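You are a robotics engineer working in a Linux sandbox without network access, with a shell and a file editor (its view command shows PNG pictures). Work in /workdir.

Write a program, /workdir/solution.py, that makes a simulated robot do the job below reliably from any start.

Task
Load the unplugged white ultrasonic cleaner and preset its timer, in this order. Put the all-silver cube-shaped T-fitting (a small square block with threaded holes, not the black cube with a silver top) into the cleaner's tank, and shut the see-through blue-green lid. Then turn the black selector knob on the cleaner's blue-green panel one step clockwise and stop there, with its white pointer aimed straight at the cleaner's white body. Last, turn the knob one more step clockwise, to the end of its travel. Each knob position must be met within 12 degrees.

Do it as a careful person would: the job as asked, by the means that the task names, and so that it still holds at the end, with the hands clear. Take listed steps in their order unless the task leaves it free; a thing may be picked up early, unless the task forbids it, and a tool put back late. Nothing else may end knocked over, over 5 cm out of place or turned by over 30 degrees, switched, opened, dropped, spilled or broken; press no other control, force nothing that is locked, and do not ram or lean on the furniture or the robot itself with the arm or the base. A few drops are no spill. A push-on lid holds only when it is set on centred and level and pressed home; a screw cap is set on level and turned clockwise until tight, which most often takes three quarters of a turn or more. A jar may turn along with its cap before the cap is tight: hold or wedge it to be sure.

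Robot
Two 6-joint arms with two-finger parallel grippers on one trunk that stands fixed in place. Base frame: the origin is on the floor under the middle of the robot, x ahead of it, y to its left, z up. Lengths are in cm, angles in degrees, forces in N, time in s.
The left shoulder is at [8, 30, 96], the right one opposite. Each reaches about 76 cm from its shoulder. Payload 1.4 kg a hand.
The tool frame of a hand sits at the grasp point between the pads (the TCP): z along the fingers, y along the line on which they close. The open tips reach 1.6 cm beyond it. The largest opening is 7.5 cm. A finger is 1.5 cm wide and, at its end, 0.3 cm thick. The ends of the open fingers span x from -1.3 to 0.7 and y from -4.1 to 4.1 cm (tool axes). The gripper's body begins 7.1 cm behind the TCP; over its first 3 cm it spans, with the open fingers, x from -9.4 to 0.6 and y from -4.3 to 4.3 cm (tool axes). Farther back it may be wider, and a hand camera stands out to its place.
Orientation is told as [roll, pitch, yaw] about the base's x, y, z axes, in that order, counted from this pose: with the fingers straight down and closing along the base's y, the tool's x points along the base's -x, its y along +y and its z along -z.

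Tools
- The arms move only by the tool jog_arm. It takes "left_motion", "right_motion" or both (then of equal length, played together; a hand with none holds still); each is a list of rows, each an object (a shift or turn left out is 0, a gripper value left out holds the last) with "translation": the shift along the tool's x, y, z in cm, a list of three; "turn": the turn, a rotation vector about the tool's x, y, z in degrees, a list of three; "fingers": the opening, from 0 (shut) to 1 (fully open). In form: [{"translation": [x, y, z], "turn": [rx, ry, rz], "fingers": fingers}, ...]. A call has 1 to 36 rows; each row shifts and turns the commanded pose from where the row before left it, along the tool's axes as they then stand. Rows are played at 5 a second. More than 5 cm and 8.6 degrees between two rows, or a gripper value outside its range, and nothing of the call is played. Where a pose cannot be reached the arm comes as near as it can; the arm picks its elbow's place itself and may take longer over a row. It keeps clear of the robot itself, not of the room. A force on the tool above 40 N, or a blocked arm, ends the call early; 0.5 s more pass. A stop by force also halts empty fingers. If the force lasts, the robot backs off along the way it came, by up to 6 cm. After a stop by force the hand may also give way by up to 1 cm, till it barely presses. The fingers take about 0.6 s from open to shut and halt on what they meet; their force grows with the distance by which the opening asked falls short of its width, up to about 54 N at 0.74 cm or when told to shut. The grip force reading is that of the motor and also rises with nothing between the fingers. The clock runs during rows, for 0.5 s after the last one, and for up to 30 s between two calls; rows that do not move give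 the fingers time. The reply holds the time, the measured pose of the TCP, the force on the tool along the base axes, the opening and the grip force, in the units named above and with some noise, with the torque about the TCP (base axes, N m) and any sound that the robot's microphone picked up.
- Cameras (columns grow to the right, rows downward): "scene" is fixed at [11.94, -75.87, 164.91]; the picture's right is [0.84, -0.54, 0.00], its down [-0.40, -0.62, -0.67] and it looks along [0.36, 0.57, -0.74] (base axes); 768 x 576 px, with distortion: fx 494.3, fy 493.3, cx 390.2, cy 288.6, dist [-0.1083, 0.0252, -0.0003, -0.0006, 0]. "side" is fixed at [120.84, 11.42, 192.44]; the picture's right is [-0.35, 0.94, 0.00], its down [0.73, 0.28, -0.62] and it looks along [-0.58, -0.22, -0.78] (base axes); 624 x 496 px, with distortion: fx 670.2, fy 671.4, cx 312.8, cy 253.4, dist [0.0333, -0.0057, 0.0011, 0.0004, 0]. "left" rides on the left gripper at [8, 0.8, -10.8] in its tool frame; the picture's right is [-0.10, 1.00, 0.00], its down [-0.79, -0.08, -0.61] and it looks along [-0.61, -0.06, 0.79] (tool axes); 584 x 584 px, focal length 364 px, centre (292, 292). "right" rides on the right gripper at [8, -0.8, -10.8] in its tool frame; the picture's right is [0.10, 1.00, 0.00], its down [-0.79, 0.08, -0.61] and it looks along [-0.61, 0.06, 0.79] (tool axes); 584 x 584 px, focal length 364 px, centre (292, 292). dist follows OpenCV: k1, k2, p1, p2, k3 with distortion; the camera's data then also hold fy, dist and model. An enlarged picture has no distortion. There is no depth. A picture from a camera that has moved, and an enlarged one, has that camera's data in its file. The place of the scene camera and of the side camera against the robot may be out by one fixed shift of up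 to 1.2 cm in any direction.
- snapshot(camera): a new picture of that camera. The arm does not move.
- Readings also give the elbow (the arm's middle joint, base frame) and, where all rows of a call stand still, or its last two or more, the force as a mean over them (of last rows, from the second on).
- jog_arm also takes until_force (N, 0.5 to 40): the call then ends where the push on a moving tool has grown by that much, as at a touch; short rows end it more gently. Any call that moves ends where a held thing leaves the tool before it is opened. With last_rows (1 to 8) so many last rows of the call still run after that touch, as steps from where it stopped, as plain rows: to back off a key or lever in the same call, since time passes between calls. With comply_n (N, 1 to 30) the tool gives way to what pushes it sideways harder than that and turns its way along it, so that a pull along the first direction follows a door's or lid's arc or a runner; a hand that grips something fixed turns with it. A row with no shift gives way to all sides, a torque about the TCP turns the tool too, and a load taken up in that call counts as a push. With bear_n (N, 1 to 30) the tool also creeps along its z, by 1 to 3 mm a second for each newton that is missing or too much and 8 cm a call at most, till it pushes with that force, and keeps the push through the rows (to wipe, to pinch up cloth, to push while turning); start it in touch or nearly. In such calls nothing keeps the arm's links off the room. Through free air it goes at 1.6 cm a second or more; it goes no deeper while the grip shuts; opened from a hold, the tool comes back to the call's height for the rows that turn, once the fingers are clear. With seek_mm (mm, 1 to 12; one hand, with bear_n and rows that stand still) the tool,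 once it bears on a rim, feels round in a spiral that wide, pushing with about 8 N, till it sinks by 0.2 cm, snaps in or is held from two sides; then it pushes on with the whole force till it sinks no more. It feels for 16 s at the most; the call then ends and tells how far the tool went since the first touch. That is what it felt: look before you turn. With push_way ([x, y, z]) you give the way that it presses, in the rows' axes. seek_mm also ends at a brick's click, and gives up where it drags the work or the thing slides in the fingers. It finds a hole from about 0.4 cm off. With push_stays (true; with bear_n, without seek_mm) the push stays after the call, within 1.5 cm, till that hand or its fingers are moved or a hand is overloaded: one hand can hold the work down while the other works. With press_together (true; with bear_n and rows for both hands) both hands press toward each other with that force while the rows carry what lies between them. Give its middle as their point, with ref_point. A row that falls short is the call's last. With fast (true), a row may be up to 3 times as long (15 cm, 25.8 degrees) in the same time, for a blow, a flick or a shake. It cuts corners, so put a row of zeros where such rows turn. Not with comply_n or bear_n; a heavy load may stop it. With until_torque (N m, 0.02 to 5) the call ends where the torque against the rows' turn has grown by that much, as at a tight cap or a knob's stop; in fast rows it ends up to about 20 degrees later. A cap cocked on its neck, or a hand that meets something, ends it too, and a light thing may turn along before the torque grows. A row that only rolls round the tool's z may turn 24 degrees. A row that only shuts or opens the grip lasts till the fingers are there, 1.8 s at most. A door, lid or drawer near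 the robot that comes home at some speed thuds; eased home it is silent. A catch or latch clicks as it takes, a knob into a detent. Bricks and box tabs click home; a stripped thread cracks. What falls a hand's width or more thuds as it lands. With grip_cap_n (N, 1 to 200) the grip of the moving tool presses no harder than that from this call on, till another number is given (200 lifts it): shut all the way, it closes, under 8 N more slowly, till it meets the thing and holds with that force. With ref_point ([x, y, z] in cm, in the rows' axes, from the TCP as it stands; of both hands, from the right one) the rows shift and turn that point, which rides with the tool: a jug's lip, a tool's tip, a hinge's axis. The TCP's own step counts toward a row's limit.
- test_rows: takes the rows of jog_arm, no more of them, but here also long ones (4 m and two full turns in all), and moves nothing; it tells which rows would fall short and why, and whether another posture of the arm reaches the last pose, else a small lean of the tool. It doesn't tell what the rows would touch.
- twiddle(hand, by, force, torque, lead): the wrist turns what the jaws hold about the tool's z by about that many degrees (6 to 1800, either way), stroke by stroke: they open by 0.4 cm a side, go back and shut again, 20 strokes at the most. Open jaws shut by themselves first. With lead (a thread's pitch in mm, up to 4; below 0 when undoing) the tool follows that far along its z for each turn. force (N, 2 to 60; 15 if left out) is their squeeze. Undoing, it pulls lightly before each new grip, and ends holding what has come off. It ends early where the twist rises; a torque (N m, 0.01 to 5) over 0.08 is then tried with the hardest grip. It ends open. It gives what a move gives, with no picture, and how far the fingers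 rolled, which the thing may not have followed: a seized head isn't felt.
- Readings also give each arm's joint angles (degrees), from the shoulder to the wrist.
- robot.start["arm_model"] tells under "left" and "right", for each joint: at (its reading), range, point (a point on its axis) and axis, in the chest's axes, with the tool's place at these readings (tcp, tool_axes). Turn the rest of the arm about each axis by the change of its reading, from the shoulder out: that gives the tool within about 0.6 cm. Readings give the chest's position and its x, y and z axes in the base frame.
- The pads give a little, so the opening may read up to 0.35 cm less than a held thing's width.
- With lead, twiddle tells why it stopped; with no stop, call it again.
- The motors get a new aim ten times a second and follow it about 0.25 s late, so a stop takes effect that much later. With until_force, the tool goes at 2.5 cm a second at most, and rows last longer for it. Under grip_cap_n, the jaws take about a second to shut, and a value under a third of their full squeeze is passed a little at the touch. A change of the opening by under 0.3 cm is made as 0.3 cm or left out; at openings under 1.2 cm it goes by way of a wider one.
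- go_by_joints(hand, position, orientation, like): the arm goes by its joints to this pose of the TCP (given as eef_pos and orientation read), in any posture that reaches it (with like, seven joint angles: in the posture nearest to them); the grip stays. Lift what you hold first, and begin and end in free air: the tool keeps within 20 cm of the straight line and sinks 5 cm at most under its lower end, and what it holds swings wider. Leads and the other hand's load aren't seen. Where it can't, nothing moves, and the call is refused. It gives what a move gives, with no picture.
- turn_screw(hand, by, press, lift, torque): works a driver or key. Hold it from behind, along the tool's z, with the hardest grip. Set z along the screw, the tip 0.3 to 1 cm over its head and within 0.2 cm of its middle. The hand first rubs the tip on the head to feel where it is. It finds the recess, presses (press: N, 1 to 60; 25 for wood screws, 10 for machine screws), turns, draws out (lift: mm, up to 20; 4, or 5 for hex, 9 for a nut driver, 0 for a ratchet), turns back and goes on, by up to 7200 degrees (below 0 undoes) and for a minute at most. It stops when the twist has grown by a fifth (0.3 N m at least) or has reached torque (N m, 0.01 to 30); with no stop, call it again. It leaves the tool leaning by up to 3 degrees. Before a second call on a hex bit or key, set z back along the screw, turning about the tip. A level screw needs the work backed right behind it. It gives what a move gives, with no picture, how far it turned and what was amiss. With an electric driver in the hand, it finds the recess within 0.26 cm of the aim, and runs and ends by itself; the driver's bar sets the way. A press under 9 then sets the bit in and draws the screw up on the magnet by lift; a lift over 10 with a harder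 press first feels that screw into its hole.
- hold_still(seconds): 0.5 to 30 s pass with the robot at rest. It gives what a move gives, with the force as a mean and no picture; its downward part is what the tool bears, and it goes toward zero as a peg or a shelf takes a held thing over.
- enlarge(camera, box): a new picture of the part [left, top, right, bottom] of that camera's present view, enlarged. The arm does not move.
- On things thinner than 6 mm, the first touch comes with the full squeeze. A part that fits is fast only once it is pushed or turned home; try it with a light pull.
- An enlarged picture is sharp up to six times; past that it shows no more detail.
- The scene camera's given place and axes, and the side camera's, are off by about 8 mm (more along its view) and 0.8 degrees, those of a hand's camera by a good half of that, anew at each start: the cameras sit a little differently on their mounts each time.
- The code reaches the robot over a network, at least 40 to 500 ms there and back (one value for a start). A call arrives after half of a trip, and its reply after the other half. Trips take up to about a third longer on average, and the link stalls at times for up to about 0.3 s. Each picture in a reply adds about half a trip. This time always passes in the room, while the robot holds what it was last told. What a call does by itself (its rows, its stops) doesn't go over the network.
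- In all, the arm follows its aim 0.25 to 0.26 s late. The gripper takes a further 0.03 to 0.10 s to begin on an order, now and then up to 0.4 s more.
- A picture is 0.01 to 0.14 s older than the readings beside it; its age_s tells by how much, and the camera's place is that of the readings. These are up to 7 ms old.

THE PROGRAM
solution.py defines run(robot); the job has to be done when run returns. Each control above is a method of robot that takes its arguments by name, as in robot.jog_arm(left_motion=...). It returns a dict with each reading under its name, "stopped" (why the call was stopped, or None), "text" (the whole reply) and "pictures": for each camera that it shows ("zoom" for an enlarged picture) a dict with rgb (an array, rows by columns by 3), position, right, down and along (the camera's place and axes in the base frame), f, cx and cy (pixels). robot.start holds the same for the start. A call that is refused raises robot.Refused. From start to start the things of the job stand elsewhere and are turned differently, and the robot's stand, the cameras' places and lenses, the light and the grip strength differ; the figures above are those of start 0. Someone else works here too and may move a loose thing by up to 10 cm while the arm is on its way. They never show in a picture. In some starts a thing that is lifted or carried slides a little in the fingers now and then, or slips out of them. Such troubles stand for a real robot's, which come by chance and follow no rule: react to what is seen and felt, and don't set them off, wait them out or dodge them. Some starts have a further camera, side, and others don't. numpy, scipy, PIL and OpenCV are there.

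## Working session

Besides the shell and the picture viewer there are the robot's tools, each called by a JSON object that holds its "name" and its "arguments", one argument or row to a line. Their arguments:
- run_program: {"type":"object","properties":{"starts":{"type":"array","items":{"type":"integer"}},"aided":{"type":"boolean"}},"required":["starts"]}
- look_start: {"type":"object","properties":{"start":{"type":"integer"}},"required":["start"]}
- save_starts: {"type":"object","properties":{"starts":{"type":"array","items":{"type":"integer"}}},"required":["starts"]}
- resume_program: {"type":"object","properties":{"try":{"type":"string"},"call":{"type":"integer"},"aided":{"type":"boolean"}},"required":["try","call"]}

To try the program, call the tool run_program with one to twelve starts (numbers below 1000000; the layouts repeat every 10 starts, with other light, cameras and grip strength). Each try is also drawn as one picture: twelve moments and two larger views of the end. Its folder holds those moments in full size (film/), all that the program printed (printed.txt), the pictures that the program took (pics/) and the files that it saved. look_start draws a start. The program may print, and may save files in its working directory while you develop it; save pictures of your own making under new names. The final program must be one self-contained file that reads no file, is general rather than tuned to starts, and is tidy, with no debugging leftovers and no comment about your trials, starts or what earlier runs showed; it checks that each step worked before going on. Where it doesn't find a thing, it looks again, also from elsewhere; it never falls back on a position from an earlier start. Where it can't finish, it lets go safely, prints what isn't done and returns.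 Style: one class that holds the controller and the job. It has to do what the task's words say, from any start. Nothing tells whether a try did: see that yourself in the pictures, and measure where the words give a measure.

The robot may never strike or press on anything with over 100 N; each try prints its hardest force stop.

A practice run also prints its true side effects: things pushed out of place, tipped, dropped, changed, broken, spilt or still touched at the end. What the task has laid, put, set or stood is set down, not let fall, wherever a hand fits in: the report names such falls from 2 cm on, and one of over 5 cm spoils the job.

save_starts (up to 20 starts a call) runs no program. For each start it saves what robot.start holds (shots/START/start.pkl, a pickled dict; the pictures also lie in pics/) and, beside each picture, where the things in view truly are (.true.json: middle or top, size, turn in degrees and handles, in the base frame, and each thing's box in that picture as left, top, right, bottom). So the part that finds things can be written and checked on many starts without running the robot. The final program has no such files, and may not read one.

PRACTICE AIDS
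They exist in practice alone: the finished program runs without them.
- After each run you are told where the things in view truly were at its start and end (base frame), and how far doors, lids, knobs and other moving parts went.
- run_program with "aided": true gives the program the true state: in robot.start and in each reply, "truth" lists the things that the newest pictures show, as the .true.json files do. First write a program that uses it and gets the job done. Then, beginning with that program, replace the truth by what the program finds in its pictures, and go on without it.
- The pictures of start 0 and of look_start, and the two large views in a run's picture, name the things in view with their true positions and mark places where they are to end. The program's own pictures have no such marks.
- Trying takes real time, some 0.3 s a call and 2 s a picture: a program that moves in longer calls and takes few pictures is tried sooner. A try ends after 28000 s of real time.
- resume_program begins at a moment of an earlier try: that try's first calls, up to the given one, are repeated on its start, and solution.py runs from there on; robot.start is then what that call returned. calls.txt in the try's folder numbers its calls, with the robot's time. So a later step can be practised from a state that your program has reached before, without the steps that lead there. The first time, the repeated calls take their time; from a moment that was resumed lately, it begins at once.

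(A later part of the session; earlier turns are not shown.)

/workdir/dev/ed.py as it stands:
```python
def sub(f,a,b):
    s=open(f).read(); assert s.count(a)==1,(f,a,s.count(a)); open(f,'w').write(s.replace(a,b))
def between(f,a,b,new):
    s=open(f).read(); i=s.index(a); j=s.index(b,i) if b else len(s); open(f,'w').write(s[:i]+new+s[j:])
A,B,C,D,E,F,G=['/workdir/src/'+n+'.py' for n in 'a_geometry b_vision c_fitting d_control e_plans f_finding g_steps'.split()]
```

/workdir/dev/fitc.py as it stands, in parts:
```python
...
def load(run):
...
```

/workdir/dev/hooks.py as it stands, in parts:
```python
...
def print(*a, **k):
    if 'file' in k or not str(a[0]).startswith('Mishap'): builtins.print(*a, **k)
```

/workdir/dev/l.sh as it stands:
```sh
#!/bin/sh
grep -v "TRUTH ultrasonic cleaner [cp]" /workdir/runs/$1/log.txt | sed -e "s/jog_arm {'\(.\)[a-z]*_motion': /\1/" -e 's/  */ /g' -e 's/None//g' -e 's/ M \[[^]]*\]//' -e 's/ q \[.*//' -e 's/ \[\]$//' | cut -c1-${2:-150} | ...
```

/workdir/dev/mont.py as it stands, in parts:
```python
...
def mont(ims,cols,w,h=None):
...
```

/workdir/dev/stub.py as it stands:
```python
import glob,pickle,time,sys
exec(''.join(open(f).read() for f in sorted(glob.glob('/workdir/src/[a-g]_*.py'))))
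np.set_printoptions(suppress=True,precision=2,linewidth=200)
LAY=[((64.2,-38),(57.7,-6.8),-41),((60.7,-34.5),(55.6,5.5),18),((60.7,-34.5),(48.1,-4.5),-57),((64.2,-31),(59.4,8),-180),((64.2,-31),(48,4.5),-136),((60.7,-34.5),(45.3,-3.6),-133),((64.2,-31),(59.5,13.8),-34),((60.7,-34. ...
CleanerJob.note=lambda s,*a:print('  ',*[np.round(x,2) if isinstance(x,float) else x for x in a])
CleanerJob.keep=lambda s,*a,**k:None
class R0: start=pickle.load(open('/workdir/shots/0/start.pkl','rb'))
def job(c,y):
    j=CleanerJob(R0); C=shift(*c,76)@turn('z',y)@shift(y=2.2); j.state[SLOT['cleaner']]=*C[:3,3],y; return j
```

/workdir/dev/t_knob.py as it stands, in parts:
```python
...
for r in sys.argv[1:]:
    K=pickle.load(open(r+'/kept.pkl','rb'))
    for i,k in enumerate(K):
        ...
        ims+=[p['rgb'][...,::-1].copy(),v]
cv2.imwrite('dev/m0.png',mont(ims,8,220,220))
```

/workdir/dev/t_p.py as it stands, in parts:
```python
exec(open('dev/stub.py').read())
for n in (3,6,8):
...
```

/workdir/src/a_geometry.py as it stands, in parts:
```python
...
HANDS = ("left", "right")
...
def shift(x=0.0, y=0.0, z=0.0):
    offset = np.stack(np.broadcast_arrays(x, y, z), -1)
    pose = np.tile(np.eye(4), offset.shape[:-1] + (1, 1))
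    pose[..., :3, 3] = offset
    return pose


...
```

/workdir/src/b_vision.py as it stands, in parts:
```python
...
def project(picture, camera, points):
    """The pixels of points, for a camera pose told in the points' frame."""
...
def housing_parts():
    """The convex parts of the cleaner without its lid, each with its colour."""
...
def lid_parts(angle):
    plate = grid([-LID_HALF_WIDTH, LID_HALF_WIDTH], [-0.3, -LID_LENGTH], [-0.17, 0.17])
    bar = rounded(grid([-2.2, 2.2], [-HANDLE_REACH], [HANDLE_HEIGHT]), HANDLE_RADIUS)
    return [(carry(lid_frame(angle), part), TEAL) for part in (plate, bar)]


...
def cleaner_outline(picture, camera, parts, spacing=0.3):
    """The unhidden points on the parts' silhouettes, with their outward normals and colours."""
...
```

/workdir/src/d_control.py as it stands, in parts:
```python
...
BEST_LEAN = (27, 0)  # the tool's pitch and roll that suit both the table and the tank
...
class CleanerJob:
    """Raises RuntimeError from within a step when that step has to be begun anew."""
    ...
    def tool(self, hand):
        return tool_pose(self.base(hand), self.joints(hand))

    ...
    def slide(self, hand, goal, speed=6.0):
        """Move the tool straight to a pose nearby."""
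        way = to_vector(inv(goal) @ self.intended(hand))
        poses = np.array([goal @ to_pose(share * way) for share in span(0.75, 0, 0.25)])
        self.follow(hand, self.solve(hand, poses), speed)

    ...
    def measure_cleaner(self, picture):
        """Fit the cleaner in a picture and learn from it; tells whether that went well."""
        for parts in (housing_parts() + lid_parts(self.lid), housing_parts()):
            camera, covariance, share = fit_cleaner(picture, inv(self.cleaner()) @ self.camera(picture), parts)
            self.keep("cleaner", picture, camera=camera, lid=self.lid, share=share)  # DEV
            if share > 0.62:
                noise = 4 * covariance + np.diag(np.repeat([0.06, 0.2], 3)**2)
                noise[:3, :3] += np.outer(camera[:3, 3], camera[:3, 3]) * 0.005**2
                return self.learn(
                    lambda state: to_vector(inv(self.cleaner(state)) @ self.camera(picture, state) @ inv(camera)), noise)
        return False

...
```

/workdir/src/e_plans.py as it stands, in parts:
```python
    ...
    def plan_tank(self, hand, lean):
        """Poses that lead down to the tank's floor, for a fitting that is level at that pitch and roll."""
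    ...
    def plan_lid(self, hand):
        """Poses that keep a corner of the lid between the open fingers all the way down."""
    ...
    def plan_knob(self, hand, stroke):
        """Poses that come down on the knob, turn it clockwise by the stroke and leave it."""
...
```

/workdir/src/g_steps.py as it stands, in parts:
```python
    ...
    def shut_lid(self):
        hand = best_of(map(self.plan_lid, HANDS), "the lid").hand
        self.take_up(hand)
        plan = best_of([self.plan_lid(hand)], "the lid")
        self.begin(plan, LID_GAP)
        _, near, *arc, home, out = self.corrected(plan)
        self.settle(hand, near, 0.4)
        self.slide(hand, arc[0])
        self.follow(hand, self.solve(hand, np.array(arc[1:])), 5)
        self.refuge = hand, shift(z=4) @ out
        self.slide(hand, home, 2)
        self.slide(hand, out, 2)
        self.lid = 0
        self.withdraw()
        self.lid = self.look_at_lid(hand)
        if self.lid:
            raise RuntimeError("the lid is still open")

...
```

{"name": "run_program", "arguments": {
  "starts": [10,11,12,13,15,17,18,19],
  "aided": true
}}

```text
start 10: the program ran to its end; ended at 183 s after 109 calls; force stops 0; side effects: none; picture: runs/013_start10/film.png
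truly, at the start (base frame, cm): tee fitting middle [64.2, -38.0, 77.0], turned -127.0 degrees; ultrasonic cleaner middle [57.7, -6.8, 81.4], turned -41.0 degrees; cleaner lid middle [65.0, 1.4, 93.7], turned to 105.0 degrees (shut 0.0, open 105.0); cleaner timer dial middle [50.3, -9.3, 81.9], turned to -50.0 degrees (shut -50.0, open 50.0); zip bag middle [37.3, -52.3, 76.4], turned -135.0 degrees; zip bag middle [39.5, -50.8, 76.5], turned -135.0 degrees; zip bag middle [43.5, -49.4, 76.6], turned -135.0 degrees; zip bag middle [40.7, -46.6, 76.6], turned -136.0 degrees; zip bag middle [42.2, -50.5, 77.0], turned -139.0 degrees; zip bag middle [45.3, -44.7, 76.4], turned -135.0 degrees; foil pouch middle [49.0, -66.0, 76.9], turned -136.0 degrees; fitting collar middle [51.2, -50.7, 77.6], turned 175.0 degrees; wide compression fitting middle [51.2, -50.7, 77.1], turned 175.0 degrees; foil pouch middle [52.6, -59.3, 77.0], turned -135.0 degrees; fitting collar middle [52.7, -48.4, 77.6], turned 30.0 degrees; fitting collar middle [46.7, -38.6, 77.6], turned -135.0 degrees
truly, at the end (base frame, cm): tee fitting middle [60.4, -3.8, 82.0], turned -53.0 degrees; ultrasonic cleaner middle [57.7, -6.8, 81.4], turned -41.0 degrees; cleaner lid middle [59.1, -5.2, 87.3], turned to -0.0 degrees (shut 0.0, open 105.0); cleaner timer dial middle [50.3, -9.3, 81.9], turned to 50.0 degrees (shut -50.0, open 50.0); fitting collar middle [46.7, -38.6, 77.6], turned -135.0 degrees; zip bag middle [40.7, -46.6, 76.6], turned -136.0 degrees; barbed fitting middle [46.7, -38.6, 77.1], turned -135.0 degrees; fitting collar middle [48.1, -36.1, 77.4], turned -63.0 degrees; zip bag middle [42.2, -50.5, 77.0], turned -139.0 degrees; zip bag middle [45.3, -44.7, 76.4], turned -135.0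 degrees; zip bag middle [39.5, -50.8, 76.5], turned -135.0 degrees; fitting collar middle [49.8, -37.9, 77.4], turned -35.0 degrees; hose fitting middle [48.1, -36.1, 76.9], turned -63.0 degrees; fitting collar middle [50.0, -34.0, 77.4], turned -61.0 degrees; zip bag middle [43.5, -49.4, 76.6], turned -135.0 degrees; hose fitting middle [49.8, -37.9, 76.9], turned -35.0 degrees
truly, parts that move: cleaner lid turns from 0 (shut) to 105 (open) degrees: 105 at the start, -0 to 105 on the way, -0 at the end; cleaner timer dial turns from -50 (shut) to 50 (open) degrees: -50 at the start, -50 to 50 on the way, 50 at the end; cleaner start button slides from 0 (shut) to 2 (open) mm: -0 at the start, -0 to -0 on the way, -0 at the end; elbow fitting swivel turns from 0 (shut) to 360 (open) degrees: -0 at the start, -0 to -0 on the way, -0 at the end; elbow fitting swivel turns from 0 (shut) to 360 (open) degrees: -0 at the start, -0 to -0 on the way, -0 at the end; elbow fitting swivel turns from 0 (shut) to 360 (open) degrees: -0 at the start, -0 to -0 on the way, -0 at the end; angled fitting swivel turns from 0 (shut) to 360 (open) degrees: 0 at the start, 0 to 0 on the way, 0 at the end; angled fitting swivel turns from 0 (shut) to 360 (open) degrees: 0 at the start, 0 to 0 on the way, 0 at the end
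The fitting is in the tank, the lid is shut and the timer is set.

start 11: the program ran to its end; ended at 216 s after 122 calls; force stops 0; side effects: none; picture: runs/013_start11/film.png
truly, at the start (base frame, cm): tee fitting middle [60.7, -34.5, 77.0], turned -127.0 degrees; ultrasonic cleaner middle [55.6, 5.5, 81.4], turned 18.0 degrees; cleaner lid middle [52.2, 15.9, 93.7], turned to 105.0 degrees (shut 0.0, open 105.0); cleaner timer dial middle [53.9, -2.3, 81.9], turned to -50.0 degrees (shut -50.0, open 50.0); zip bag middle [33.8, -48.7, 76.4], turned -135.0 degrees; zip bag middle [35.9, -47.3, 76.5], turned -135.0 degrees; zip bag middle [40.0, -45.9, 76.6], turned -135.0 degrees; zip bag middle [38.7, -47.0, 77.0], turned -139.0 degrees; zip bag middle [37.1, -43.0, 76.6], turned -136.0 degrees; zip bag middle [41.8, -41.2, 76.4], turned -135.0 degrees; foil pouch middle [45.5, -62.5, 76.9], turned -136.0 degrees; fitting collar middle [47.7, -47.1, 77.6], turned 175.0 degrees; wide compression fitting middle [47.7, -47.1, 77.1], turned 175.0 degrees; foil pouch middle [49.1, -55.8, 77.0], turned -135.0 degrees; fitting collar middle [49.2, -44.9, 77.6], turned 30.0 degrees; wide compression fitting middle [49.2, -44.9, 77.1], turned 30.0 degrees
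truly, at the end (base frame, cm): tee fitting middle [53.4, 7.2, 82.0], turned -159.0 degrees; ultrasonic cleaner middle [55.6, 5.5, 81.4], turned 18.0 degrees; cleaner lid middle [55.0, 7.5, 87.3], turned to -0.0 degrees (shut 0.0, open 105.0); cleaner timer dial middle [54.0, -2.3, 81.9], turned to 50.0 degrees (shut -50.0, open 50.0); fitting collar middle [43.1, -35.1, 77.6], turned -135.0 degrees; zip bag middle [38.7, -47.0, 77.0], turned -139.0 degrees; zip bag middle [37.1, -43.0, 76.6], turned -136.0 degrees; barbed fitting middle [43.1, -35.1, 77.1], turned -135.0 degrees; fitting collar middle [44.6, -32.5, 77.4], turned -63.0 degrees; zip bag middle [41.8, -41.2, 76.4], turned -135.0 degrees; fitting collar middle [46.2, -34.3, 77.4], turned -35.0 degrees; hose fitting middle [44.6, -32.5, 76.9], turned -63.0 degrees; zip bag middle [35.9, -47.3, 76.5], turned -135.0 degrees; zip bag middle [40.0, -45.9, 76.6], turned -135.0 degrees; hose fitting middle [46.2, -34.3, 76.9], turned -35.0 degrees; fitting collar middle [46.5, -30.5, 77.4], turned -61.0 degrees
truly, parts that move: cleaner lid turns from 0 (shut) to 105 (open) degrees: 105 at the start, -0 to 105 on the way, -0 at the end; cleaner timer dial turns from -50 (shut) to 50 (open) degrees: -50 at the start, -50 to 50 on the way, 50 at the end; cleaner start button slides from 0 (shut) to 2 (open) mm: -0 at the start, -0 to -0 on the way, -0 at the end; elbow fitting swivel turns from 0 (shut) to 360 (open) degrees: -0 at the start, -0 to -0 on the way, -0 at the end; elbow fitting swivel turns from 0 (shut) to 360 (open) degrees: -0 at the start, -0 to -0 on the way, -0 at the end; elbow fitting swivel turns from 0 (shut) to 360 (open) degrees: -0 at the start, -0 to -0 on the way, -0 at the end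; elbow fitting swivel turns from 0 (shut) to 360 (open) degrees: -0 at the start, -0 to -0 on the way, -0 at the end; angled fitting swivel turns from 0 (shut) to 360 (open) degrees: 0 at the start, 0 to 0 on the way, 0 at the end
The fitting is in the tank, the lid is shut and the timer is set.

start 12: the program ran to its end; ended at 169 s after 108 calls; force stops 0; side effects: none; picture: runs/013_start12/film.png
truly, at the start (base frame, cm): tee fitting middle [60.7, -34.5, 77.0], turned -127.0 degrees; ultrasonic cleaner middle [48.1, -4.5, 81.4], turned -57.0 degrees; cleaner lid middle [57.3, 1.5, 93.7], turned to 105.0 degrees (shut 0.0, open 105.0); cleaner timer dial middle [40.3, -4.9, 81.9], turned to -50.0 degrees (shut -50.0, open 50.0); zip bag middle [33.8, -48.7, 76.4], turned -135.0 degrees; zip bag middle [35.9, -47.3, 76.5], turned -135.0 degrees; zip bag middle [40.0, -45.9, 76.6], turned -135.0 degrees; zip bag middle [38.7, -47.0, 77.0], turned -139.0 degrees; zip bag middle [37.1, -43.0, 76.6], turned -136.0 degrees; foil pouch middle [45.5, -62.5, 76.9], turned -136.0 degrees; zip bag middle [41.8, -41.2, 76.4], turned -135.0 degrees; foil pouch middle [49.1, -55.8, 77.0], turned -135.0 degrees; fitting collar middle [47.7, -47.1, 77.6], turned 175.0 degrees; wide compression fitting middle [47.7, -47.1, 77.1], turned 175.0 degrees; foil pouch middle [51.0, -63.1, 77.0], turned -136.0 degrees; fitting collar middle [49.2, -44.9, 77.6], turned 30.0 degrees
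truly, at the end (base frame, cm): tee fitting middle [50.3, -3.2, 82.0], turned -56.0 degrees; ultrasonic cleaner middle [48.1, -4.5, 81.4], turned -57.0 degrees; cleaner lid middle [49.9, -3.4, 87.3], turned to -0.0 degrees (shut 0.0, open 105.0); cleaner timer dial middle [40.2, -4.9, 81.9], turned to 50.0 degrees (shut -50.0, open 50.0); fitting collar middle [43.1, -35.1, 77.6], turned -135.0 degrees; zip bag middle [37.1, -43.0, 76.6], turned -136.0 degrees; zip bag middle [38.7, -47.0, 77.0], turned -139.0 degrees; barbed fitting middle [43.1, -35.1, 77.1], turned -135.0 degrees; fitting collar middle [44.6, -32.5, 77.4], turned -63.0 degrees; zip bag middle [41.8, -41.2, 76.4], turned -135.0 degrees; fitting collar middle [46.2, -34.3, 77.4], turned -35.0 degrees; zip bag middle [35.9, -47.3, 76.5], turned -135.0 degrees; hose fitting middle [44.6, -32.5, 76.9], turned -63.0 degrees; zip bag middle [40.0, -45.9, 76.6], turned -135.0 degrees; fitting collar middle [46.5, -30.5, 77.4], turned -61.0 degrees; hose fitting middle [46.2, -34.3, 76.9], turned -35.0 degrees
truly, parts that move: cleaner lid turns from 0 (shut) to 105 (open) degrees: 105 at the start, -0 to 105 on the way, -0 at the end; cleaner timer dial turns from -50 (shut) to 50 (open) degrees: -50 at the start, -50 to 50 on the way, 50 at the end; cleaner start button slides from 0 (shut) to 2 (open) mm: -0 at the start, -0 to -0 on the way, -0 at the end; elbow fitting swivel turns from 0 (shut) to 360 (open) degrees: -0 at the start, -0 to -0 on the way, -0 at the end; elbow fitting swivel turns from 0 (shut) to 360 (open) degrees: -0 at the start, -0 to -0 on the way, -0 at the end; elbow fitting swivel turns from 0 (shut) to 360 (open) degrees: -0 at the start, -0 to -0 on the way, -0 at the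 end; angled fitting swivel turns from 0 (shut) to 360 (open) degrees: 0 at the start, 0 to 0 on the way, 0 at the end; angled fitting swivel turns from 0 (shut) to 360 (open) degrees: 0 at the start, 0 to 0 on the way, 0 at the end
The fitting is in the tank, the lid is shut and the timer is set.

start 13: the program ran to its end; ended at 312 s after 178 calls; force stops 0; side effects: none; picture: runs/013_start13/film.png
truly, at the start (base frame, cm): tee fitting middle [64.2, -31.0, 77.0], turned -127.0 degrees; ultrasonic cleaner middle [59.4, 8.0, 81.5], turned -180.0 degrees; cleaner lid middle [59.4, -3.0, 93.7], turned to 105.0 degrees (shut 0.0, open 105.0); cleaner timer dial middle [63.4, 14.8, 82.0], turned to -50.0 degrees (shut -50.0, open 50.0); fitting collar middle [46.7, -31.6, 77.6], turned -135.0 degrees; barbed fitting middle [46.7, -31.6, 77.1], turned -135.0 degrees; fitting collar middle [48.1, -29.0, 77.4], turned -63.0 degrees; hose fitting middle [48.1, -29.0, 76.9], turned -63.0 degrees; fitting collar middle [49.8, -30.8, 77.4], turned -35.0 degrees; zip bag middle [45.3, -37.7, 76.4], turned -135.0 degrees; zip bag middle [40.7, -39.5, 76.6], turned -136.0 degrees; fitting collar middle [50.0, -27.0, 77.4], turned -61.0 degrees; hose fitting middle [49.8, -30.8, 76.9], turned -35.0 degrees; hose fitting middle [50.0, -27.0, 76.9], turned -61.0 degrees; zip bag middle [42.2, -43.5, 77.0], turned -139.0 degrees; fitting collar middle [51.6, -28.7, 77.4], turned -33.0 degrees
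truly, at the end (base frame, cm): tee fitting middle [59.6, 6.1, 82.1], turned -161.0 degrees; ultrasonic cleaner middle [59.4, 8.0, 81.5], turned 180.0 degrees; cleaner lid middle [59.4, 5.9, 87.3], turned to -0.0 degrees (shut 0.0, open 105.0); cleaner timer dial middle [63.4, 14.8, 82.0], turned to 50.0 degrees (shut -50.0, open 50.0); zip bag middle [40.7, -39.5, 76.6], turned -136.0 degrees; zip bag middle [42.2, -43.5, 77.0], turned -139.0 degrees; zip bag middle [39.5, -43.7, 76.5], turned -135.0 degrees; zip bag middle [43.5, -42.3, 76.6], turned -135.0 degrees; zip bag middle [37.3, -45.2, 76.4], turned -135.0 degrees; zip bag middle [45.3, -37.7, 76.4], turned -135.0 degrees; fitting collar middle [46.7, -31.6, 77.6], turned -135.0 degrees; barbed fitting middle [46.7, -31.6, 77.1], turned -135.0 degrees; fitting collar middle [48.1, -29.0, 77.4], turned -63.0 degrees; fitting collar middle [49.8, -30.8, 77.4], turned -35.0 degrees; fitting collar middle [51.2, -43.6, 77.6], turned 175.0 degrees; hose fitting middle [48.1, -29.0, 76.9], turned -63.0 degrees
truly, parts that move: cleaner lid turns from 0 (shut) to 105 (open) degrees: 105 at the start, -0 to 105 on the way, -0 at the end; cleaner timer dial turns from -50 (shut) to 50 (open) degrees: -50 at the start, -50 to 50 on the way, 50 at the end; cleaner start button slides from 0 (shut) to 2 (open) mm: -0 at the start, -0 to -0 on the way, -0 at the end; elbow fitting swivel turns from 0 (shut) to 360 (open) degrees: -0 at the start, -0 to -0 on the way, -0 at the end; elbow fitting swivel turns from 0 (shut) to 360 (open) degrees: -0 at the start, -0 to -0 on the way, -0 at the end; elbow fitting swivel turns from 0 (shut) to 360 (open) degrees: -0 at the start, -0 to -0 on the way, -0 at the end; angled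 fitting swivel turns from 0 (shut) to 360 (open) degrees: 0 at the start, 0 to 0 on the way, 0 at the end; angled fitting swivel turns from 0 (shut) to 360 (open) degrees: 0 at the start, 0 to 0 on the way, 0 at the end
The fitting is in the tank, the lid is shut and the timer is set.

start 15: the program ran to its end; ended at 178 s after 108 calls; force stops 0; side effects: none; picture: runs/013_start15/film.png
truly, at the start (base frame, cm): tee fitting middle [60.7, -34.5, 77.0], turned -127.0 degrees; ultrasonic cleaner middle [45.3, -3.6, 81.4], turned -133.0 degrees; cleaner lid middle [53.4, -11.0, 93.7], turned to 105.0 degrees (shut 0.0, open 105.0); cleaner timer dial middle [43.1, 4.0, 81.9], turned to -50.0 degrees (shut -50.0, open 50.0); zip bag middle [33.8, -48.7, 76.4], turned -135.0 degrees; zip bag middle [35.9, -47.3, 76.5], turned -135.0 degrees; zip bag middle [40.0, -45.9, 76.6], turned -135.0 degrees; zip bag middle [37.1, -43.0, 76.6], turned -136.0 degrees; zip bag middle [38.7, -47.0, 77.0], turned -139.0 degrees; foil pouch middle [45.5, -62.5, 76.9], turned -136.0 degrees; zip bag middle [41.8, -41.2, 76.4], turned -135.0 degrees; foil pouch middle [49.1, -55.8, 77.0], turned -135.0 degrees; fitting collar middle [47.7, -47.1, 77.6], turned 175.0 degrees; wide compression fitting middle [47.7, -47.1, 77.1], turned 175.0 degrees; foil pouch middle [51.0, -63.1, 77.0], turned -136.0 degrees; foil pouch middle [54.3, -55.0, 78.1], turned -134.0 degrees
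truly, at the end (base frame, cm): tee fitting middle [47.9, -6.2, 82.0], turned 131.0 degrees; ultrasonic cleaner middle [45.3, -3.6, 81.4], turned -132.0 degrees; cleaner lid middle [46.8, -5.0, 87.3], turned to -0.0 degrees (shut 0.0, open 105.0); cleaner timer dial middle [42.9, 4.0, 81.9], turned to 48.8 degrees (shut -50.0, open 50.0); fitting collar middle [43.1, -35.1, 77.6], turned -135.0 degrees; zip bag middle [38.7, -47.0, 77.0], turned -139.0 degrees; zip bag middle [37.1, -43.0, 76.6], turned -136.0 degrees; barbed fitting middle [43.1, -35.1, 77.1], turned -135.0 degrees; fitting collar middle [44.6, -32.5, 77.4], turned -63.0 degrees; zip bag middle [41.8, -41.2, 76.4], turned -135.0 degrees; fitting collar middle [46.2, -34.3, 77.4], turned -35.0 degrees; zip bag middle [35.9, -47.3, 76.5], turned -135.0 degrees; zip bag middle [40.0, -45.9, 76.6], turned -135.0 degrees; hose fitting middle [44.6, -32.5, 76.9], turned -63.0 degrees; hose fitting middle [46.2, -34.3, 76.9], turned -35.0 degrees; fitting collar middle [46.5, -30.5, 77.4], turned -61.0 degrees
truly, parts that move: cleaner lid turns from 0 (shut) to 105 (open) degrees: 105 at the start, -0 to 105 on the way, -0 at the end; cleaner timer dial turns from -50 (shut) to 50 (open) degrees: -50 at the start, -50 to 50 on the way, 48.8 at the end; cleaner start button slides from 0 (shut) to 2 (open) mm: -0 at the start, -0 to -0 on the way, -0 at the end; elbow fitting swivel turns from 0 (shut) to 360 (open) degrees: -0 at the start, -0 to -0 on the way, -0 at the end; angled fitting swivel turns from 0 (shut) to 360 (open) degrees: 0 at the start, 0 to 0 on the way, 0 at the end; angled fitting swivel turns from 0 (shut) to 360 (open) degrees: 0 at the start, 0 to 0 on the way, 0 at the end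; offset fitting swivel turns from 0 (shut) to 360 (open) degrees: 0 at the start, 0 to 0 on the way, 0 at the end; angled fitting swivel turns from 0 (shut) to 360 (open) degrees: 0 at the start, 0 to 0 on the way, 0 at the end
The fitting is in the tank, the lid is shut and the timer is set.

start 17: the program ran to its end; ended at 169 s after 99 calls; force stops 0; side effects: none; picture: runs/013_start17/film.png
truly, at the start (base frame, cm): tee fitting middle [60.7, -34.5, 77.0], turned -127.0 degrees; ultrasonic cleaner middle [53.2, -1.1, 81.4], turned -111.0 degrees; cleaner lid middle [63.4, -5.1, 93.7], turned to 105.0 degrees (shut 0.0, open 105.0); cleaner timer dial middle [48.3, 5.1, 81.9], turned to -50.0 degrees (shut -50.0, open 50.0); zip bag middle [33.8, -48.7, 76.4], turned -135.0 degrees; zip bag middle [35.9, -47.3, 76.5], turned -135.0 degrees; zip bag middle [40.0, -45.9, 76.6], turned -135.0 degrees; zip bag middle [38.7, -47.0, 77.0], turned -139.0 degrees; zip bag middle [37.1, -43.0, 76.6], turned -136.0 degrees; foil pouch middle [45.5, -62.5, 76.9], turned -136.0 degrees; zip bag middle [41.8, -41.2, 76.4], turned -135.0 degrees; foil pouch middle [49.1, -55.8, 77.0], turned -135.0 degrees; fitting collar middle [47.7, -47.1, 77.6], turned 175.0 degrees; wide compression fitting middle [47.7, -47.1, 77.1], turned 175.0 degrees; fitting collar middle [49.2, -44.9, 77.6], turned 30.0 degrees; foil pouch middle [51.0, -63.1, 77.0], turned -136.0 degrees
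truly, at the end (base frame, cm): tee fitting middle [57.4, -2.5, 82.0], turned 166.0 degrees; ultrasonic cleaner middle [53.2, -1.0, 81.4], turned -111.0 degrees; cleaner lid middle [55.2, -1.8, 87.3], turned to -0.0 degrees (shut 0.0, open 105.0); cleaner timer dial middle [48.3, 5.1, 81.9], turned to 50.0 degrees (shut -50.0, open 50.0); fitting collar middle [43.1, -35.1, 77.6], turned -135.0 degrees; zip bag middle [37.1, -43.0, 76.6], turned -136.0 degrees; zip bag middle [38.7, -47.0, 77.0], turned -139.0 degrees; barbed fitting middle [43.1, -35.1, 77.1], turned -135.0 degrees; zip bag middle [41.8, -41.2, 76.4], turned -135.0 degrees; fitting collar middle [44.6, -32.5, 77.4], turned -63.0 degrees; fitting collar middle [46.2, -34.3, 77.4], turned -35.0 degrees; zip bag middle [35.9, -47.3, 76.5], turned -135.0 degrees; zip bag middle [40.0, -45.9, 76.6], turned -135.0 degrees; hose fitting middle [44.6, -32.5, 76.9], turned -63.0 degrees; hose fitting middle [46.2, -34.3, 76.9], turned -35.0 degrees; fitting collar middle [46.5, -30.5, 77.4], turned -61.0 degrees
truly, parts that move: cleaner lid turns from 0 (shut) to 105 (open) degrees: 105 at the start, -0 to 105 on the way, -0 at the end; cleaner timer dial turns from -50 (shut) to 50 (open) degrees: -50 at the start, -50 to 50 on the way, 50 at the end; cleaner start button slides from 0 (shut) to 2 (open) mm: -0 at the start, -0 to -0 on the way, -0 at the end; elbow fitting swivel turns from 0 (shut) to 360 (open) degrees: -0 at the start, -0 to -0 on the way, -0 at the end; elbow fitting swivel turns from 0 (shut) to 360 (open) degrees: -0 at the start, -0 to -0 on the way, -0 at the end; elbow fitting swivel turns from 0 (shut) to 360 (open) degrees: -0 at the start, -0 to -0 on the way, -0 at the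 end; offset fitting swivel turns from 0 (shut) to 360 (open) degrees: 0 at the start, 0 to 0 on the way, 0 at the end; angled fitting swivel turns from 0 (shut) to 360 (open) degrees: 0 at the start, 0 to 0 on the way, 0 at the end
The fitting is in the tank, the lid is shut and the timer is set.

start 18: the program ran to its end; ended at 229 s after 124 calls; force stops 0; side effects: none; picture: runs/013_start18/film.png
truly, at the start (base frame, cm): tee fitting middle [67.8, -27.4, 77.0], turned -127.0 degrees; ultrasonic cleaner middle [59.4, 10.9, 81.4], turned -49.0 degrees; cleaner lid middle [67.7, 18.1, 93.7], turned to 105.0 degrees (shut 0.0, open 105.0); cleaner timer dial middle [51.7, 9.4, 81.9], turned to -50.0 degrees (shut -50.0, open 50.0); zip bag middle [44.2, -36.0, 76.6], turned -136.0 degrees; zip bag middle [45.8, -39.9, 77.0], turned -139.0 degrees; zip bag middle [43.0, -40.2, 76.5], turned -135.0 degrees; zip bag middle [48.9, -34.1, 76.4], turned -135.0 degrees; fitting collar middle [50.2, -28.0, 77.6], turned -135.0 degrees; barbed fitting middle [50.2, -28.0, 77.1], turned -135.0 degrees; zip bag middle [47.1, -38.8, 76.6], turned -135.0 degrees; fitting collar middle [51.6, -25.5, 77.4], turned -63.0 degrees; zip bag middle [40.9, -41.6, 76.4], turned -135.0 degrees; hose fitting middle [51.6, -25.5, 76.9], turned -63.0 degrees; fitting collar middle [53.3, -27.2, 77.4], turned -35.0 degrees; hose fitting middle [53.3, -27.2, 76.9], turned -35.0 degrees
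truly, at the end (base frame, cm): tee fitting middle [64.1, 14.1, 82.2], turned -58.0 degrees; ultrasonic cleaner middle [59.4, 10.9, 81.4], turned -49.0 degrees; cleaner lid middle [61.0, 12.3, 87.3], turned to -0.0 degrees (shut 0.0, open 105.0); cleaner timer dial middle [51.7, 9.4, 81.9], turned to 49.3 degrees (shut -50.0, open 50.0); zip bag middle [43.0, -40.2, 76.5], turned -135.0 degrees; zip bag middle [44.2, -36.0, 76.6], turned -136.0 degrees; zip bag middle [40.9, -41.6, 76.4], turned -135.0 degrees; zip bag middle [45.8, -39.9, 77.0], turned -139.0 degrees; zip bag middle [47.1, -38.8, 76.6], turned -135.0 degrees; zip bag middle [48.9, -34.1, 76.4], turned -135.0 degrees; fitting collar middle [50.2, -28.0, 77.6], turned -135.0 degrees; barbed fitting middle [50.2, -28.0, 77.1], turned -135.0 degrees; fitting collar middle [54.8, -40.1, 77.6], turned 175.0 degrees; fitting collar middle [51.6, -25.5, 77.4], turned -63.0 degrees; wide compression fitting middle [54.8, -40.1, 77.1], turned 175.0 degrees; fitting collar middle [56.2, -37.8, 77.6], turned 30.0 degrees
truly, parts that move: cleaner lid turns from 0 (shut) to 105 (open) degrees: 105 at the start, -0 to 105 on the way, -0 at the end; cleaner timer dial turns from -50 (shut) to 50 (open) degrees: -50 at the start, -50 to 50 on the way, 49.3 at the end; cleaner start button slides from 0 (shut) to 2 (open) mm: -0 at the start, -0 to -0 on the way, -0 at the end; elbow fitting swivel turns from 0 (shut) to 360 (open) degrees: -0 at the start, -0 to -0 on the way, -0 at the end; elbow fitting swivel turns from 0 (shut) to 360 (open) degrees: -0 at the start, -0 to -0 on the way, -0 at the end; elbow fitting swivel turns from 0 (shut) to 360 (open) degrees: -0 at the start, -0 to -0 on the way, -0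 at the end; angled fitting swivel turns from 0 (shut) to 360 (open) degrees: 0 at the start, 0 to 0 on the way, 0 at the end; angled fitting swivel turns from 0 (shut) to 360 (open) degrees: 0 at the start, 0 to 0 on the way, 0 at the end
The fitting is in the tank, the lid is shut and the timer is set.

start 19: the program ran to its end; ended at 176 s after 107 calls; force stops 0; side effects: none; picture: runs/013_start19/film.png
truly, at the start (base frame, cm): tee fitting middle [60.7, -34.5, 77.0], turned -127.0 degrees; ultrasonic cleaner middle [50.6, 1.9, 81.4], turned -118.0 degrees; cleaner lid middle [60.3, -3.3, 93.7], turned to 105.0 degrees (shut 0.0, open 105.0); cleaner timer dial middle [46.5, 8.6, 81.9], turned to -50.0 degrees (shut -50.0, open 50.0); zip bag middle [33.8, -48.7, 76.4], turned -135.0 degrees; zip bag middle [35.9, -47.3, 76.5], turned -135.0 degrees; zip bag middle [40.0, -45.9, 76.6], turned -135.0 degrees; zip bag middle [38.7, -47.0, 77.0], turned -139.0 degrees; zip bag middle [37.1, -43.0, 76.6], turned -136.0 degrees; foil pouch middle [45.5, -62.5, 76.9], turned -136.0 degrees; zip bag middle [41.8, -41.2, 76.4], turned -135.0 degrees; fitting collar middle [47.7, -47.1, 77.6], turned 175.0 degrees; foil pouch middle [49.1, -55.8, 77.0], turned -135.0 degrees; wide compression fitting middle [47.7, -47.1, 77.1], turned 175.0 degrees; fitting collar middle [49.2, -44.9, 77.6], turned 30.0 degrees; foil pouch middle [51.0, -63.1, 77.0], turned -136.0 degrees
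truly, at the end (base frame, cm): tee fitting middle [54.5, 0.1, 82.0], turned -119.0 degrees; ultrasonic cleaner middle [50.6, 1.9, 81.4], turned -118.0 degrees; cleaner lid middle [52.5, 0.9, 87.3], turned to -0.0 degrees (shut 0.0, open 105.0); cleaner timer dial middle [46.5, 8.6, 81.9], turned to 50.0 degrees (shut -50.0, open 50.0); fitting collar middle [43.1, -35.1, 77.6], turned -135.0 degrees; zip bag middle [37.1, -43.0, 76.6], turned -136.0 degrees; zip bag middle [38.7, -47.0, 77.0], turned -139.0 degrees; barbed fitting middle [43.1, -35.1, 77.1], turned -135.0 degrees; zip bag middle [41.8, -41.2, 76.4], turned -135.0 degrees; zip bag middle [35.9, -47.3, 76.5], turned -135.0 degrees; fitting collar middle [44.6, -32.5, 77.4], turned -63.0 degrees; zip bag middle [40.0, -45.9, 76.6], turned -135.0 degrees; fitting collar middle [46.2, -34.3, 77.4], turned -35.0 degrees; hose fitting middle [44.6, -32.5, 76.9], turned -63.0 degrees; hose fitting middle [46.2, -34.3, 76.9], turned -35.0 degrees; fitting collar middle [46.5, -30.5, 77.4], turned -61.0 degrees
truly, parts that move: cleaner lid turns from 0 (shut) to 105 (open) degrees: 105 at the start, -0 to 105 on the way, -0 at the end; cleaner timer dial turns from -50 (shut) to 50 (open) degrees: -50 at the start, -50 to 50 on the way, 50 at the end; cleaner start button slides from 0 (shut) to 2 (open) mm: -0 at the start, -0 to -0 on the way, -0 at the end; elbow fitting swivel turns from 0 (shut) to 360 (open) degrees: -0 at the start, -0 to -0 on the way, -0 at the end; elbow fitting swivel turns from 0 (shut) to 360 (open) degrees: -0 at the start, -0 to -0 on the way, -0 at the end; elbow fitting swivel turns from 0 (shut) to 360 (open) degrees: -0 at the start, -0 to -0 on the way, -0 at the end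; angled fitting swivel turns from 0 (shut) to 360 (open) degrees: 0 at the start, 0 to 0 on the way, 0 at the end; offset fitting swivel turns from 0 (shut) to 360 (open) degrees: 0 at the start, 0 to 0 on the way, 0 at the end
The fitting is in the tank, the lid is shut and the timer is set.
```

```bash
cd /workdir && cp -r src src_v1 && cat > dev/s.py <<'E'
import sys,re,glob,ast,numpy as np
for r in sorted(sum([glob.glob(f'/workdir/runs/{a}*') for a in sys.argv[1:]],[])):
    L=open(r+'/log.txt').read().split('\n'); g=lambda p:[float(m.group(1)) for l in L for m in [re.search(p,l)] if m]
    f=lambda v,n=2:' '.join(f'{x:.{n}f}'.replace('0.','.',1) if abs(x)<1 else f'{x:.{n}f}' for x in v)
    print(r.split('/')[-1],'| tee',f(g(r"keep \d+ tee.*'score': ([-\d.]+)")),'| near',f(g(r"keep \d+ near.*'score': ([-\d.]+)")),'| tank',f(g(r"'contrast': ([-\d.]+)"),1),'| lid',f(g(r"lid .*'angle': ([-\d.]+)"),0),'| knob',f(g(r"knob .*'angle': ([-\d.nan]+)"),0),
      '| share',f(sorted(g(r"'share': ([-\d.]+)"))[:3]),'| chi',f(sorted(g(r"learn.*\] ([\d.]+)"))[-3:],0),'| lack',f(sorted(g(r"travel \w+ ([-\d.]+)"))[-1:],1))
    ev=[]
    for l in L:
        if 'MISHAP' in l or 'Error' in l: ev.append(l.strip()[:70])
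        if l.startswith('#') and not l.endswith('[]') and l.endswith(']'):
            t=l[l.rindex(" ["):]
            if 'click' not in t or 'thud' in t: ev.append(l.split()[0]+t[:90])
    if ev: print('    ',*ev,sep=' ; ')
E
python3 dev/s.py 012 013
```

```text
012_start14 | tee .88 .47 .38 | near .82 .76 | tank 2.0 | lid 1 | knob -50 -1 -1 49 | share .63 .64 .69 | chi 4 5 6 | lack .2
012_start16 | tee .94 .94 | near .86 .78 .90 .88 | tank 1.8 | lid 1 | knob -50 -1 -0 49 | share .61 .64 .67 | chi 14 20 23 | lack .2
013_start10 | tee .91 .94 | near .22 .84 .79 | tank 1.9 | lid 0 | knob -50 -0 -1 50 | share .61 .62 .68 | chi 8 10 12 | lack .0
     ; MISHAP the fitting is no longer where it lay ; #72 ['heard: thud']
013_start11 | tee .88 .72 .61 | near .83 .78 | tank 2.0 | lid 0 | knob -50 -24 1 1 27 50 | share .64 .66 .67 | chi 4 5 5 | lack .3
     ; #57 ['heard: thud']
013_start12 | tee .93 .93 | near .14 .91 .86 | tank 1.7 | lid 0 | knob -50 0 0 50 | share .54 .56 .56 | chi 6 9 10 | lack .2
     ; MISHAP the fitting is no longer where it lay ; #69 ['heard: thud']
013_start13 | tee .95 .95 | near .87 .83 .92 .82 | tank 1.9 | lid 0 | knob -50 -34 -17 -2 -2 16 33 50 | share .62 .62 .64 | chi 10 14 19 | lack .3
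     ; #87 ['heard: thud']
013_start15 | tee .90 .92 | near .25 .82 .71 | tank 2.2 | lid 0 | knob -50 -1 -2 49 | share .54 .62 .64 | chi 4 6 8 | lack .1
     ; MISHAP the fitting is no longer where it lay
013_start17 | tee .92 | near .88 .83 | tank 1.8 | lid 0 | knob -50 -1 -1 50 | share .60 .63 .70 | chi 5 10 13 | lack .2
013_start18 | tee .94 .95 | near .89 .84 .92 .81 | tank 1.7 | lid 0 | knob -50 -0 -2 49 | share .69 .69 .73 | chi 6 8 10 | lack .2
     ; #87 ['heard: thud']
013_start19 | tee .93 .95 | near .15 .93 .88 | tank 1.9 | lid 0 | knob -50 -2 -2 50 | share .59 .61 .66 | chi 3 4 6 | lack .3
     ; MISHAP the fitting is no longer where it lay ; #63 ['heard: thud']
```

```bash
cd /workdir && for s in 10 11 12 13 15 17 18 19; do echo == $s; dev/l.sh 013_start$s 200 | awk '/plan_lid/{p=$0;f=1} /keep.* lid /{f=0} f&&/TRUTH cleaner lid|thud|TRUTH ultra/{if(p){print p;p=""};print}' | sed -e 's/TRUTH cleaner lid \[\[.*\], , ,/ lid/' | tr '\n' ' ' | cut -c1-330; echo; done
```

```text
== 10
 plan_lid left 0.6 0.89 [ -1. 180. 45. 0. 20. 0.]   lid 15.7]   lid 3.9] #72 l12} 114.1 [46.33, -4.1, 87.74] F [2.2, -2.9, -0.9] gap 2.45 0.2  ['heard: thud']   lid -0.0] 

== 11
 plan_lid right 0.57 0.89 [ -1. 180. 60. 0. 20. 0.]   lid 17.5]   lid 5.7] #57 r11} 87.8 [45.75, -2.04, 89.59] F [3.4, 2.2, -3.3] gap 2.4 0.0  ['heard: thud']   lid -0.0] 

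== 12
 plan_lid left 0.57 0.89 [ -1. 180. 60. 0. 20. 0.]   lid 17.8]   lid 4.9] #69 l11} 101.7 [39.71, 2.9, 87.09] F [1.9, -2.1, -2.2] gap 2.39 0.0  ['heard: thud']   lid -0.0] 

== 13
 plan_lid left 0.57 0.89 [ 1. 0. 60. 0. 20. 0.]   lid 16.1]   lid 3.6] #87 l11} 143.4 [47.92, 12.62, 88.47] F [3.2, -1.6, -2.4] gap 2.39 0.1  ['heard: thud']   lid -0.0] 

== 15
 plan_lid right 0.6 0.89 [ 1. 0. 45. 0. 20. 0.]   lid 15.8]   lid 3.9]   lid -0.0] 

== 17
 plan_lid right 0.54 0.85 [ 1. 0. 75. 0. 20. 0.]   lid 16.0]   lid 3.8]   lid -0.0] 

== 18
 plan_lid left 0.57 0.89 [ -1. 180. 60. 0. 20. 0.]   lid 14.9]   lid 3.4] #87 l11} 152.1 [49.49, 16.32, 87.03] F [2.9, -0.4, -2.2] gap 2.38 0.0  ['heard: thud']   lid -0.0] 

== 19
 plan_lid right 0.57 0.89 [ 1. 0. 60. 0. 20. 0.]   lid 14.1]   lid 3.3] #63 r11} 97.6 [41.1, -6.24, 88.07] F [2.5, 1.3, -3.4] gap 2.4 0.1  ['heard: thud']   lid -0.0] 
```

```bash
cd /workdir && cat > dev/t_share.py <<'E'
exec(open('dev/stub.py').read())
sys.path.insert(0,'dev'); from mont import mont
al=[]
for r in sorted(sum([glob.glob(f'runs/{a}*') for a in sys.argv[1:]],[])):
    last=None
    for i,k in enumerate(pickle.load(open(r+'/kept.pkl','rb'))):
        if k['kind']=='cleaner' and k['n']!=last: al.append((k['share'],r[-3:],i,k)); last=k['n']
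al.sort(key=lambda a:a[0]); ims=[]
for sh,r,i,k in al[:8]:
    p=k['picture']; im=p['rgb'][...,::-1].copy(); im[p['mask']>0]//=2
    P,_,_=cleaner_outline(p,k['camera'],housing_parts()+lid_parts(k['lid']))
    for u in project(p,k['camera'],P).astype(int): cv2.circle(im,u.tolist(),2,(0,0,255),-1)
    cv2.putText(im,f"{r}:{i} {sh:.2f}",(5,34),0,1.2,(0,255,0),3); ims.append(im)
cv2.imwrite('dev/m0.png',mont(ims,4,450,450))
E
python3 dev/t_share.py 012 013
```

```text
(no output)
```

View /workdir/dev/m0.png

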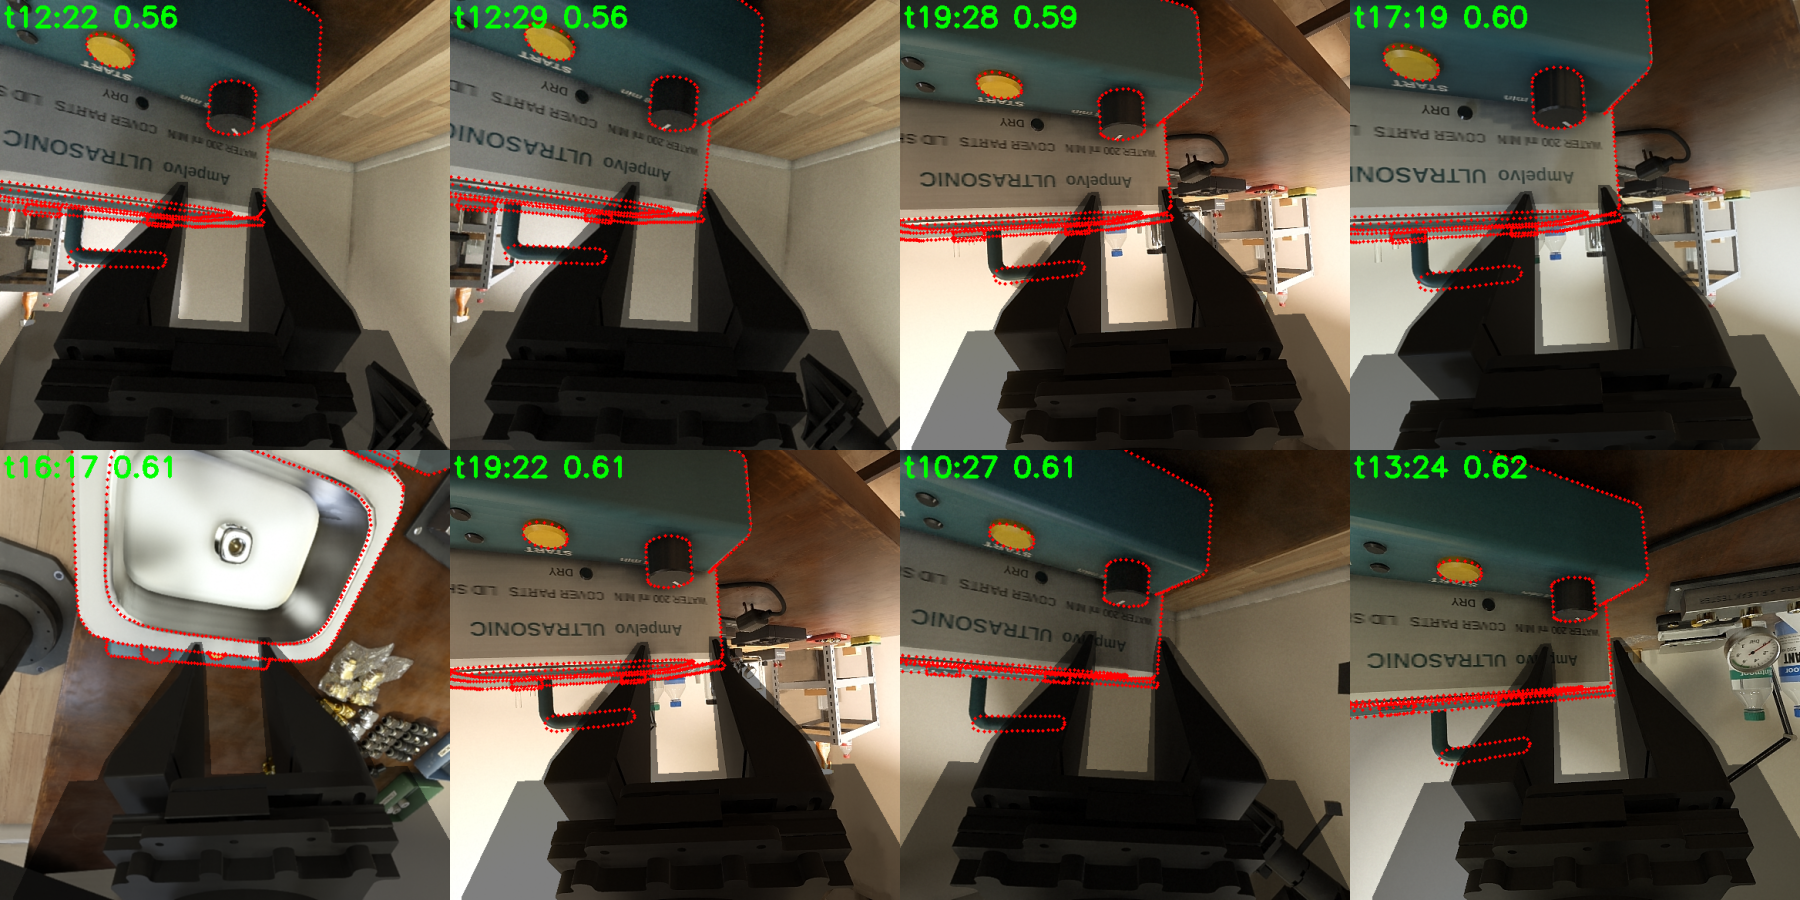

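```bash
cd /workdir && python3 - <<'E'
exec(open('dev/ed.py').read())
sub(D,"share > 0.62","share > 0.45")
sub(G,'''        self.slide(hand, home, 2)
        self.slide(hand, out, 2)
''','''        self.slide(hand, home, 2)
        onto_rim = shift(z=home[2, 3] - self.tool(hand)[2, 3] - 0.4)
        self.slide(hand, onto_rim @ home, 1)
        self.slide(hand, onto_rim @ out, 1.5)
''')
E
cat > dev/t_rand.py <<'E'
exec(open('dev/stub.py').read())
CleanerJob.note=lambda *a:None
P=[(45,-4),(57,-7),(59,12),(48,5)][int(sys.argv[1])::2]
for c in P:
    print(c)
    for y in range(-180,180,30):
        j=job(c,y); t=[j.plan_tank(h,BEST_LEAN).score for h in HANDS]; l=[j.plan_lid(h).score for h in HANDS]; j.lid=0
        k=[max(j.plan_knob(h,50/n).score for h in HANDS) for n in (1,2,3)]
        print('  ',y,'tank %.1f %.1f lid %.1f %.1f knob %.1f %.1f %.1f'%(*t,*l,*k))
E
export OMP_NUM_THREADS=1; (python3 dev/t_rand.py 0 > /tmp/a1 & python3 dev/t_rand.py 1 > /tmp/a2; wait); paste /tmp/a1 /tmp/a2 | sed 's/-inf/x/g'
```

```text
(45, -4)	(57, -7)
   -180 tank 1.2 1.0 lid 0.5 0.6 knob 0.7 0.8 0.9	   -180 tank -0.2 1.0 lid 0.5 0.6 knob 0.2 0.4 0.6
   -150 tank 1.2 1.2 lid -0.6 0.6 knob 0.7 0.8 0.8	   -150 tank x 1.0 lid x 0.6 knob 0.7 0.8 0.8
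   -120 tank 1.2 1.2 lid x 0.6 knob 0.7 0.9 0.9	   -120 tank x 1.1 lid x 0.5 knob 0.7 0.8 0.8
   -90 tank 1.2 1.2 lid 0.3 0.3 knob 0.7 0.8 0.8	   -90 tank -0.3 1.1 lid -0.6 x knob 0.7 0.8 0.8
   -60 tank 1.1 1.2 lid 0.6 -0.6 knob 0.7 0.9 0.9	   -60 tank 0.2 1.1 lid 0.5 x knob 0.7 0.8 0.8
   -30 tank 1.1 1.2 lid 0.6 0.3 knob 0.7 0.8 0.8	   -30 tank 0.4 1.1 lid 0.6 0.1 knob 0.7 0.8 0.8
   0 tank 1.0 1.2 lid 0.5 0.6 knob 0.7 0.8 0.9	   0 tank 0.4 1.0 lid 0.5 0.6 knob 0.4 0.9 0.9
   30 tank 1.0 1.2 lid x 0.6 knob 0.7 0.9 0.9	   30 tank -0.4 1.0 lid x 0.6 knob -0.2 0.5 0.5
   60 tank 1.0 1.1 lid x 0.6 knob 0.1 0.8 0.9	   60 tank x 0.9 lid x 0.5 knob x x -0.5
   90 tank 1.0 1.0 lid 0.4 -0.2 knob x 0.0 0.2	   90 tank 0.2 0.7 lid x x knob x x x
   120 tank 1.1 1.0 lid 0.6 x knob x -0.6 0.1	   120 tank 0.4 0.5 lid 0.6 x knob x x x
   150 tank 1.1 1.0 lid 0.6 x knob 0.1 0.5 0.6	   150 tank 0.3 0.8 lid 0.6 0.3 knob x x 0.1
(59, 12)	(48, 5)
   -180 tank 1.0 x lid 0.6 0.5 knob 0.1 0.4 0.5	   -180 tank 1.2 1.0 lid 0.6 0.5 knob 0.5 0.9 0.9
   -150 tank 1.1 x lid 0.4 0.6 knob 0.7 0.8 0.8	   -150 tank 1.2 1.0 lid 0.0 0.6 knob 0.7 0.8 0.8
   -120 tank 1.1 x lid x 0.5 knob 0.7 0.8 0.8	   -120 tank 1.2 1.1 lid x 0.6 knob 0.7 0.8 0.8
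   -90 tank 1.1 x lid x x knob 0.7 0.8 0.8	   -90 tank 1.2 1.1 lid 0.0 0.3 knob 0.7 0.8 0.8
   -60 tank 1.1 x lid 0.5 x knob 0.7 0.8 0.8	   -60 tank 1.2 1.1 lid 0.6 x knob 0.7 0.9 0.9
   -30 tank 1.0 x lid 0.6 x knob 0.7 0.8 0.8	   -30 tank 1.2 1.1 lid 0.6 x knob 0.7 0.9 0.9
   0 tank 1.0 x lid 0.6 0.4 knob 0.3 0.8 0.8	   0 tank 1.1 1.1 lid 0.6 0.5 knob 0.7 0.8 0.8
   30 tank 0.9 x lid 0.4 0.6 knob x 0.1 0.2	   30 tank 1.0 1.0 lid -0.2 0.6 knob 0.3 0.7 0.9
   60 tank 0.6 x lid x 0.5 knob x x x	   60 tank 1.0 1.0 lid x 0.6 knob x 0.2 0.4
   90 tank 0.7 x lid x x knob x x x	   90 tank 1.0 1.0 lid -0.2 0.3 knob x x x
   120 tank 0.9 x lid 0.5 x knob x x x	   120 tank 1.1 0.7 lid 0.6 x knob x -0.5 -0.0
   150 tank 1.0 x lid 0.6 x knob x x 0.1	   150 tank 1.2 0.8 lid 0.6 x knob -0.2 0.5 0.6
```

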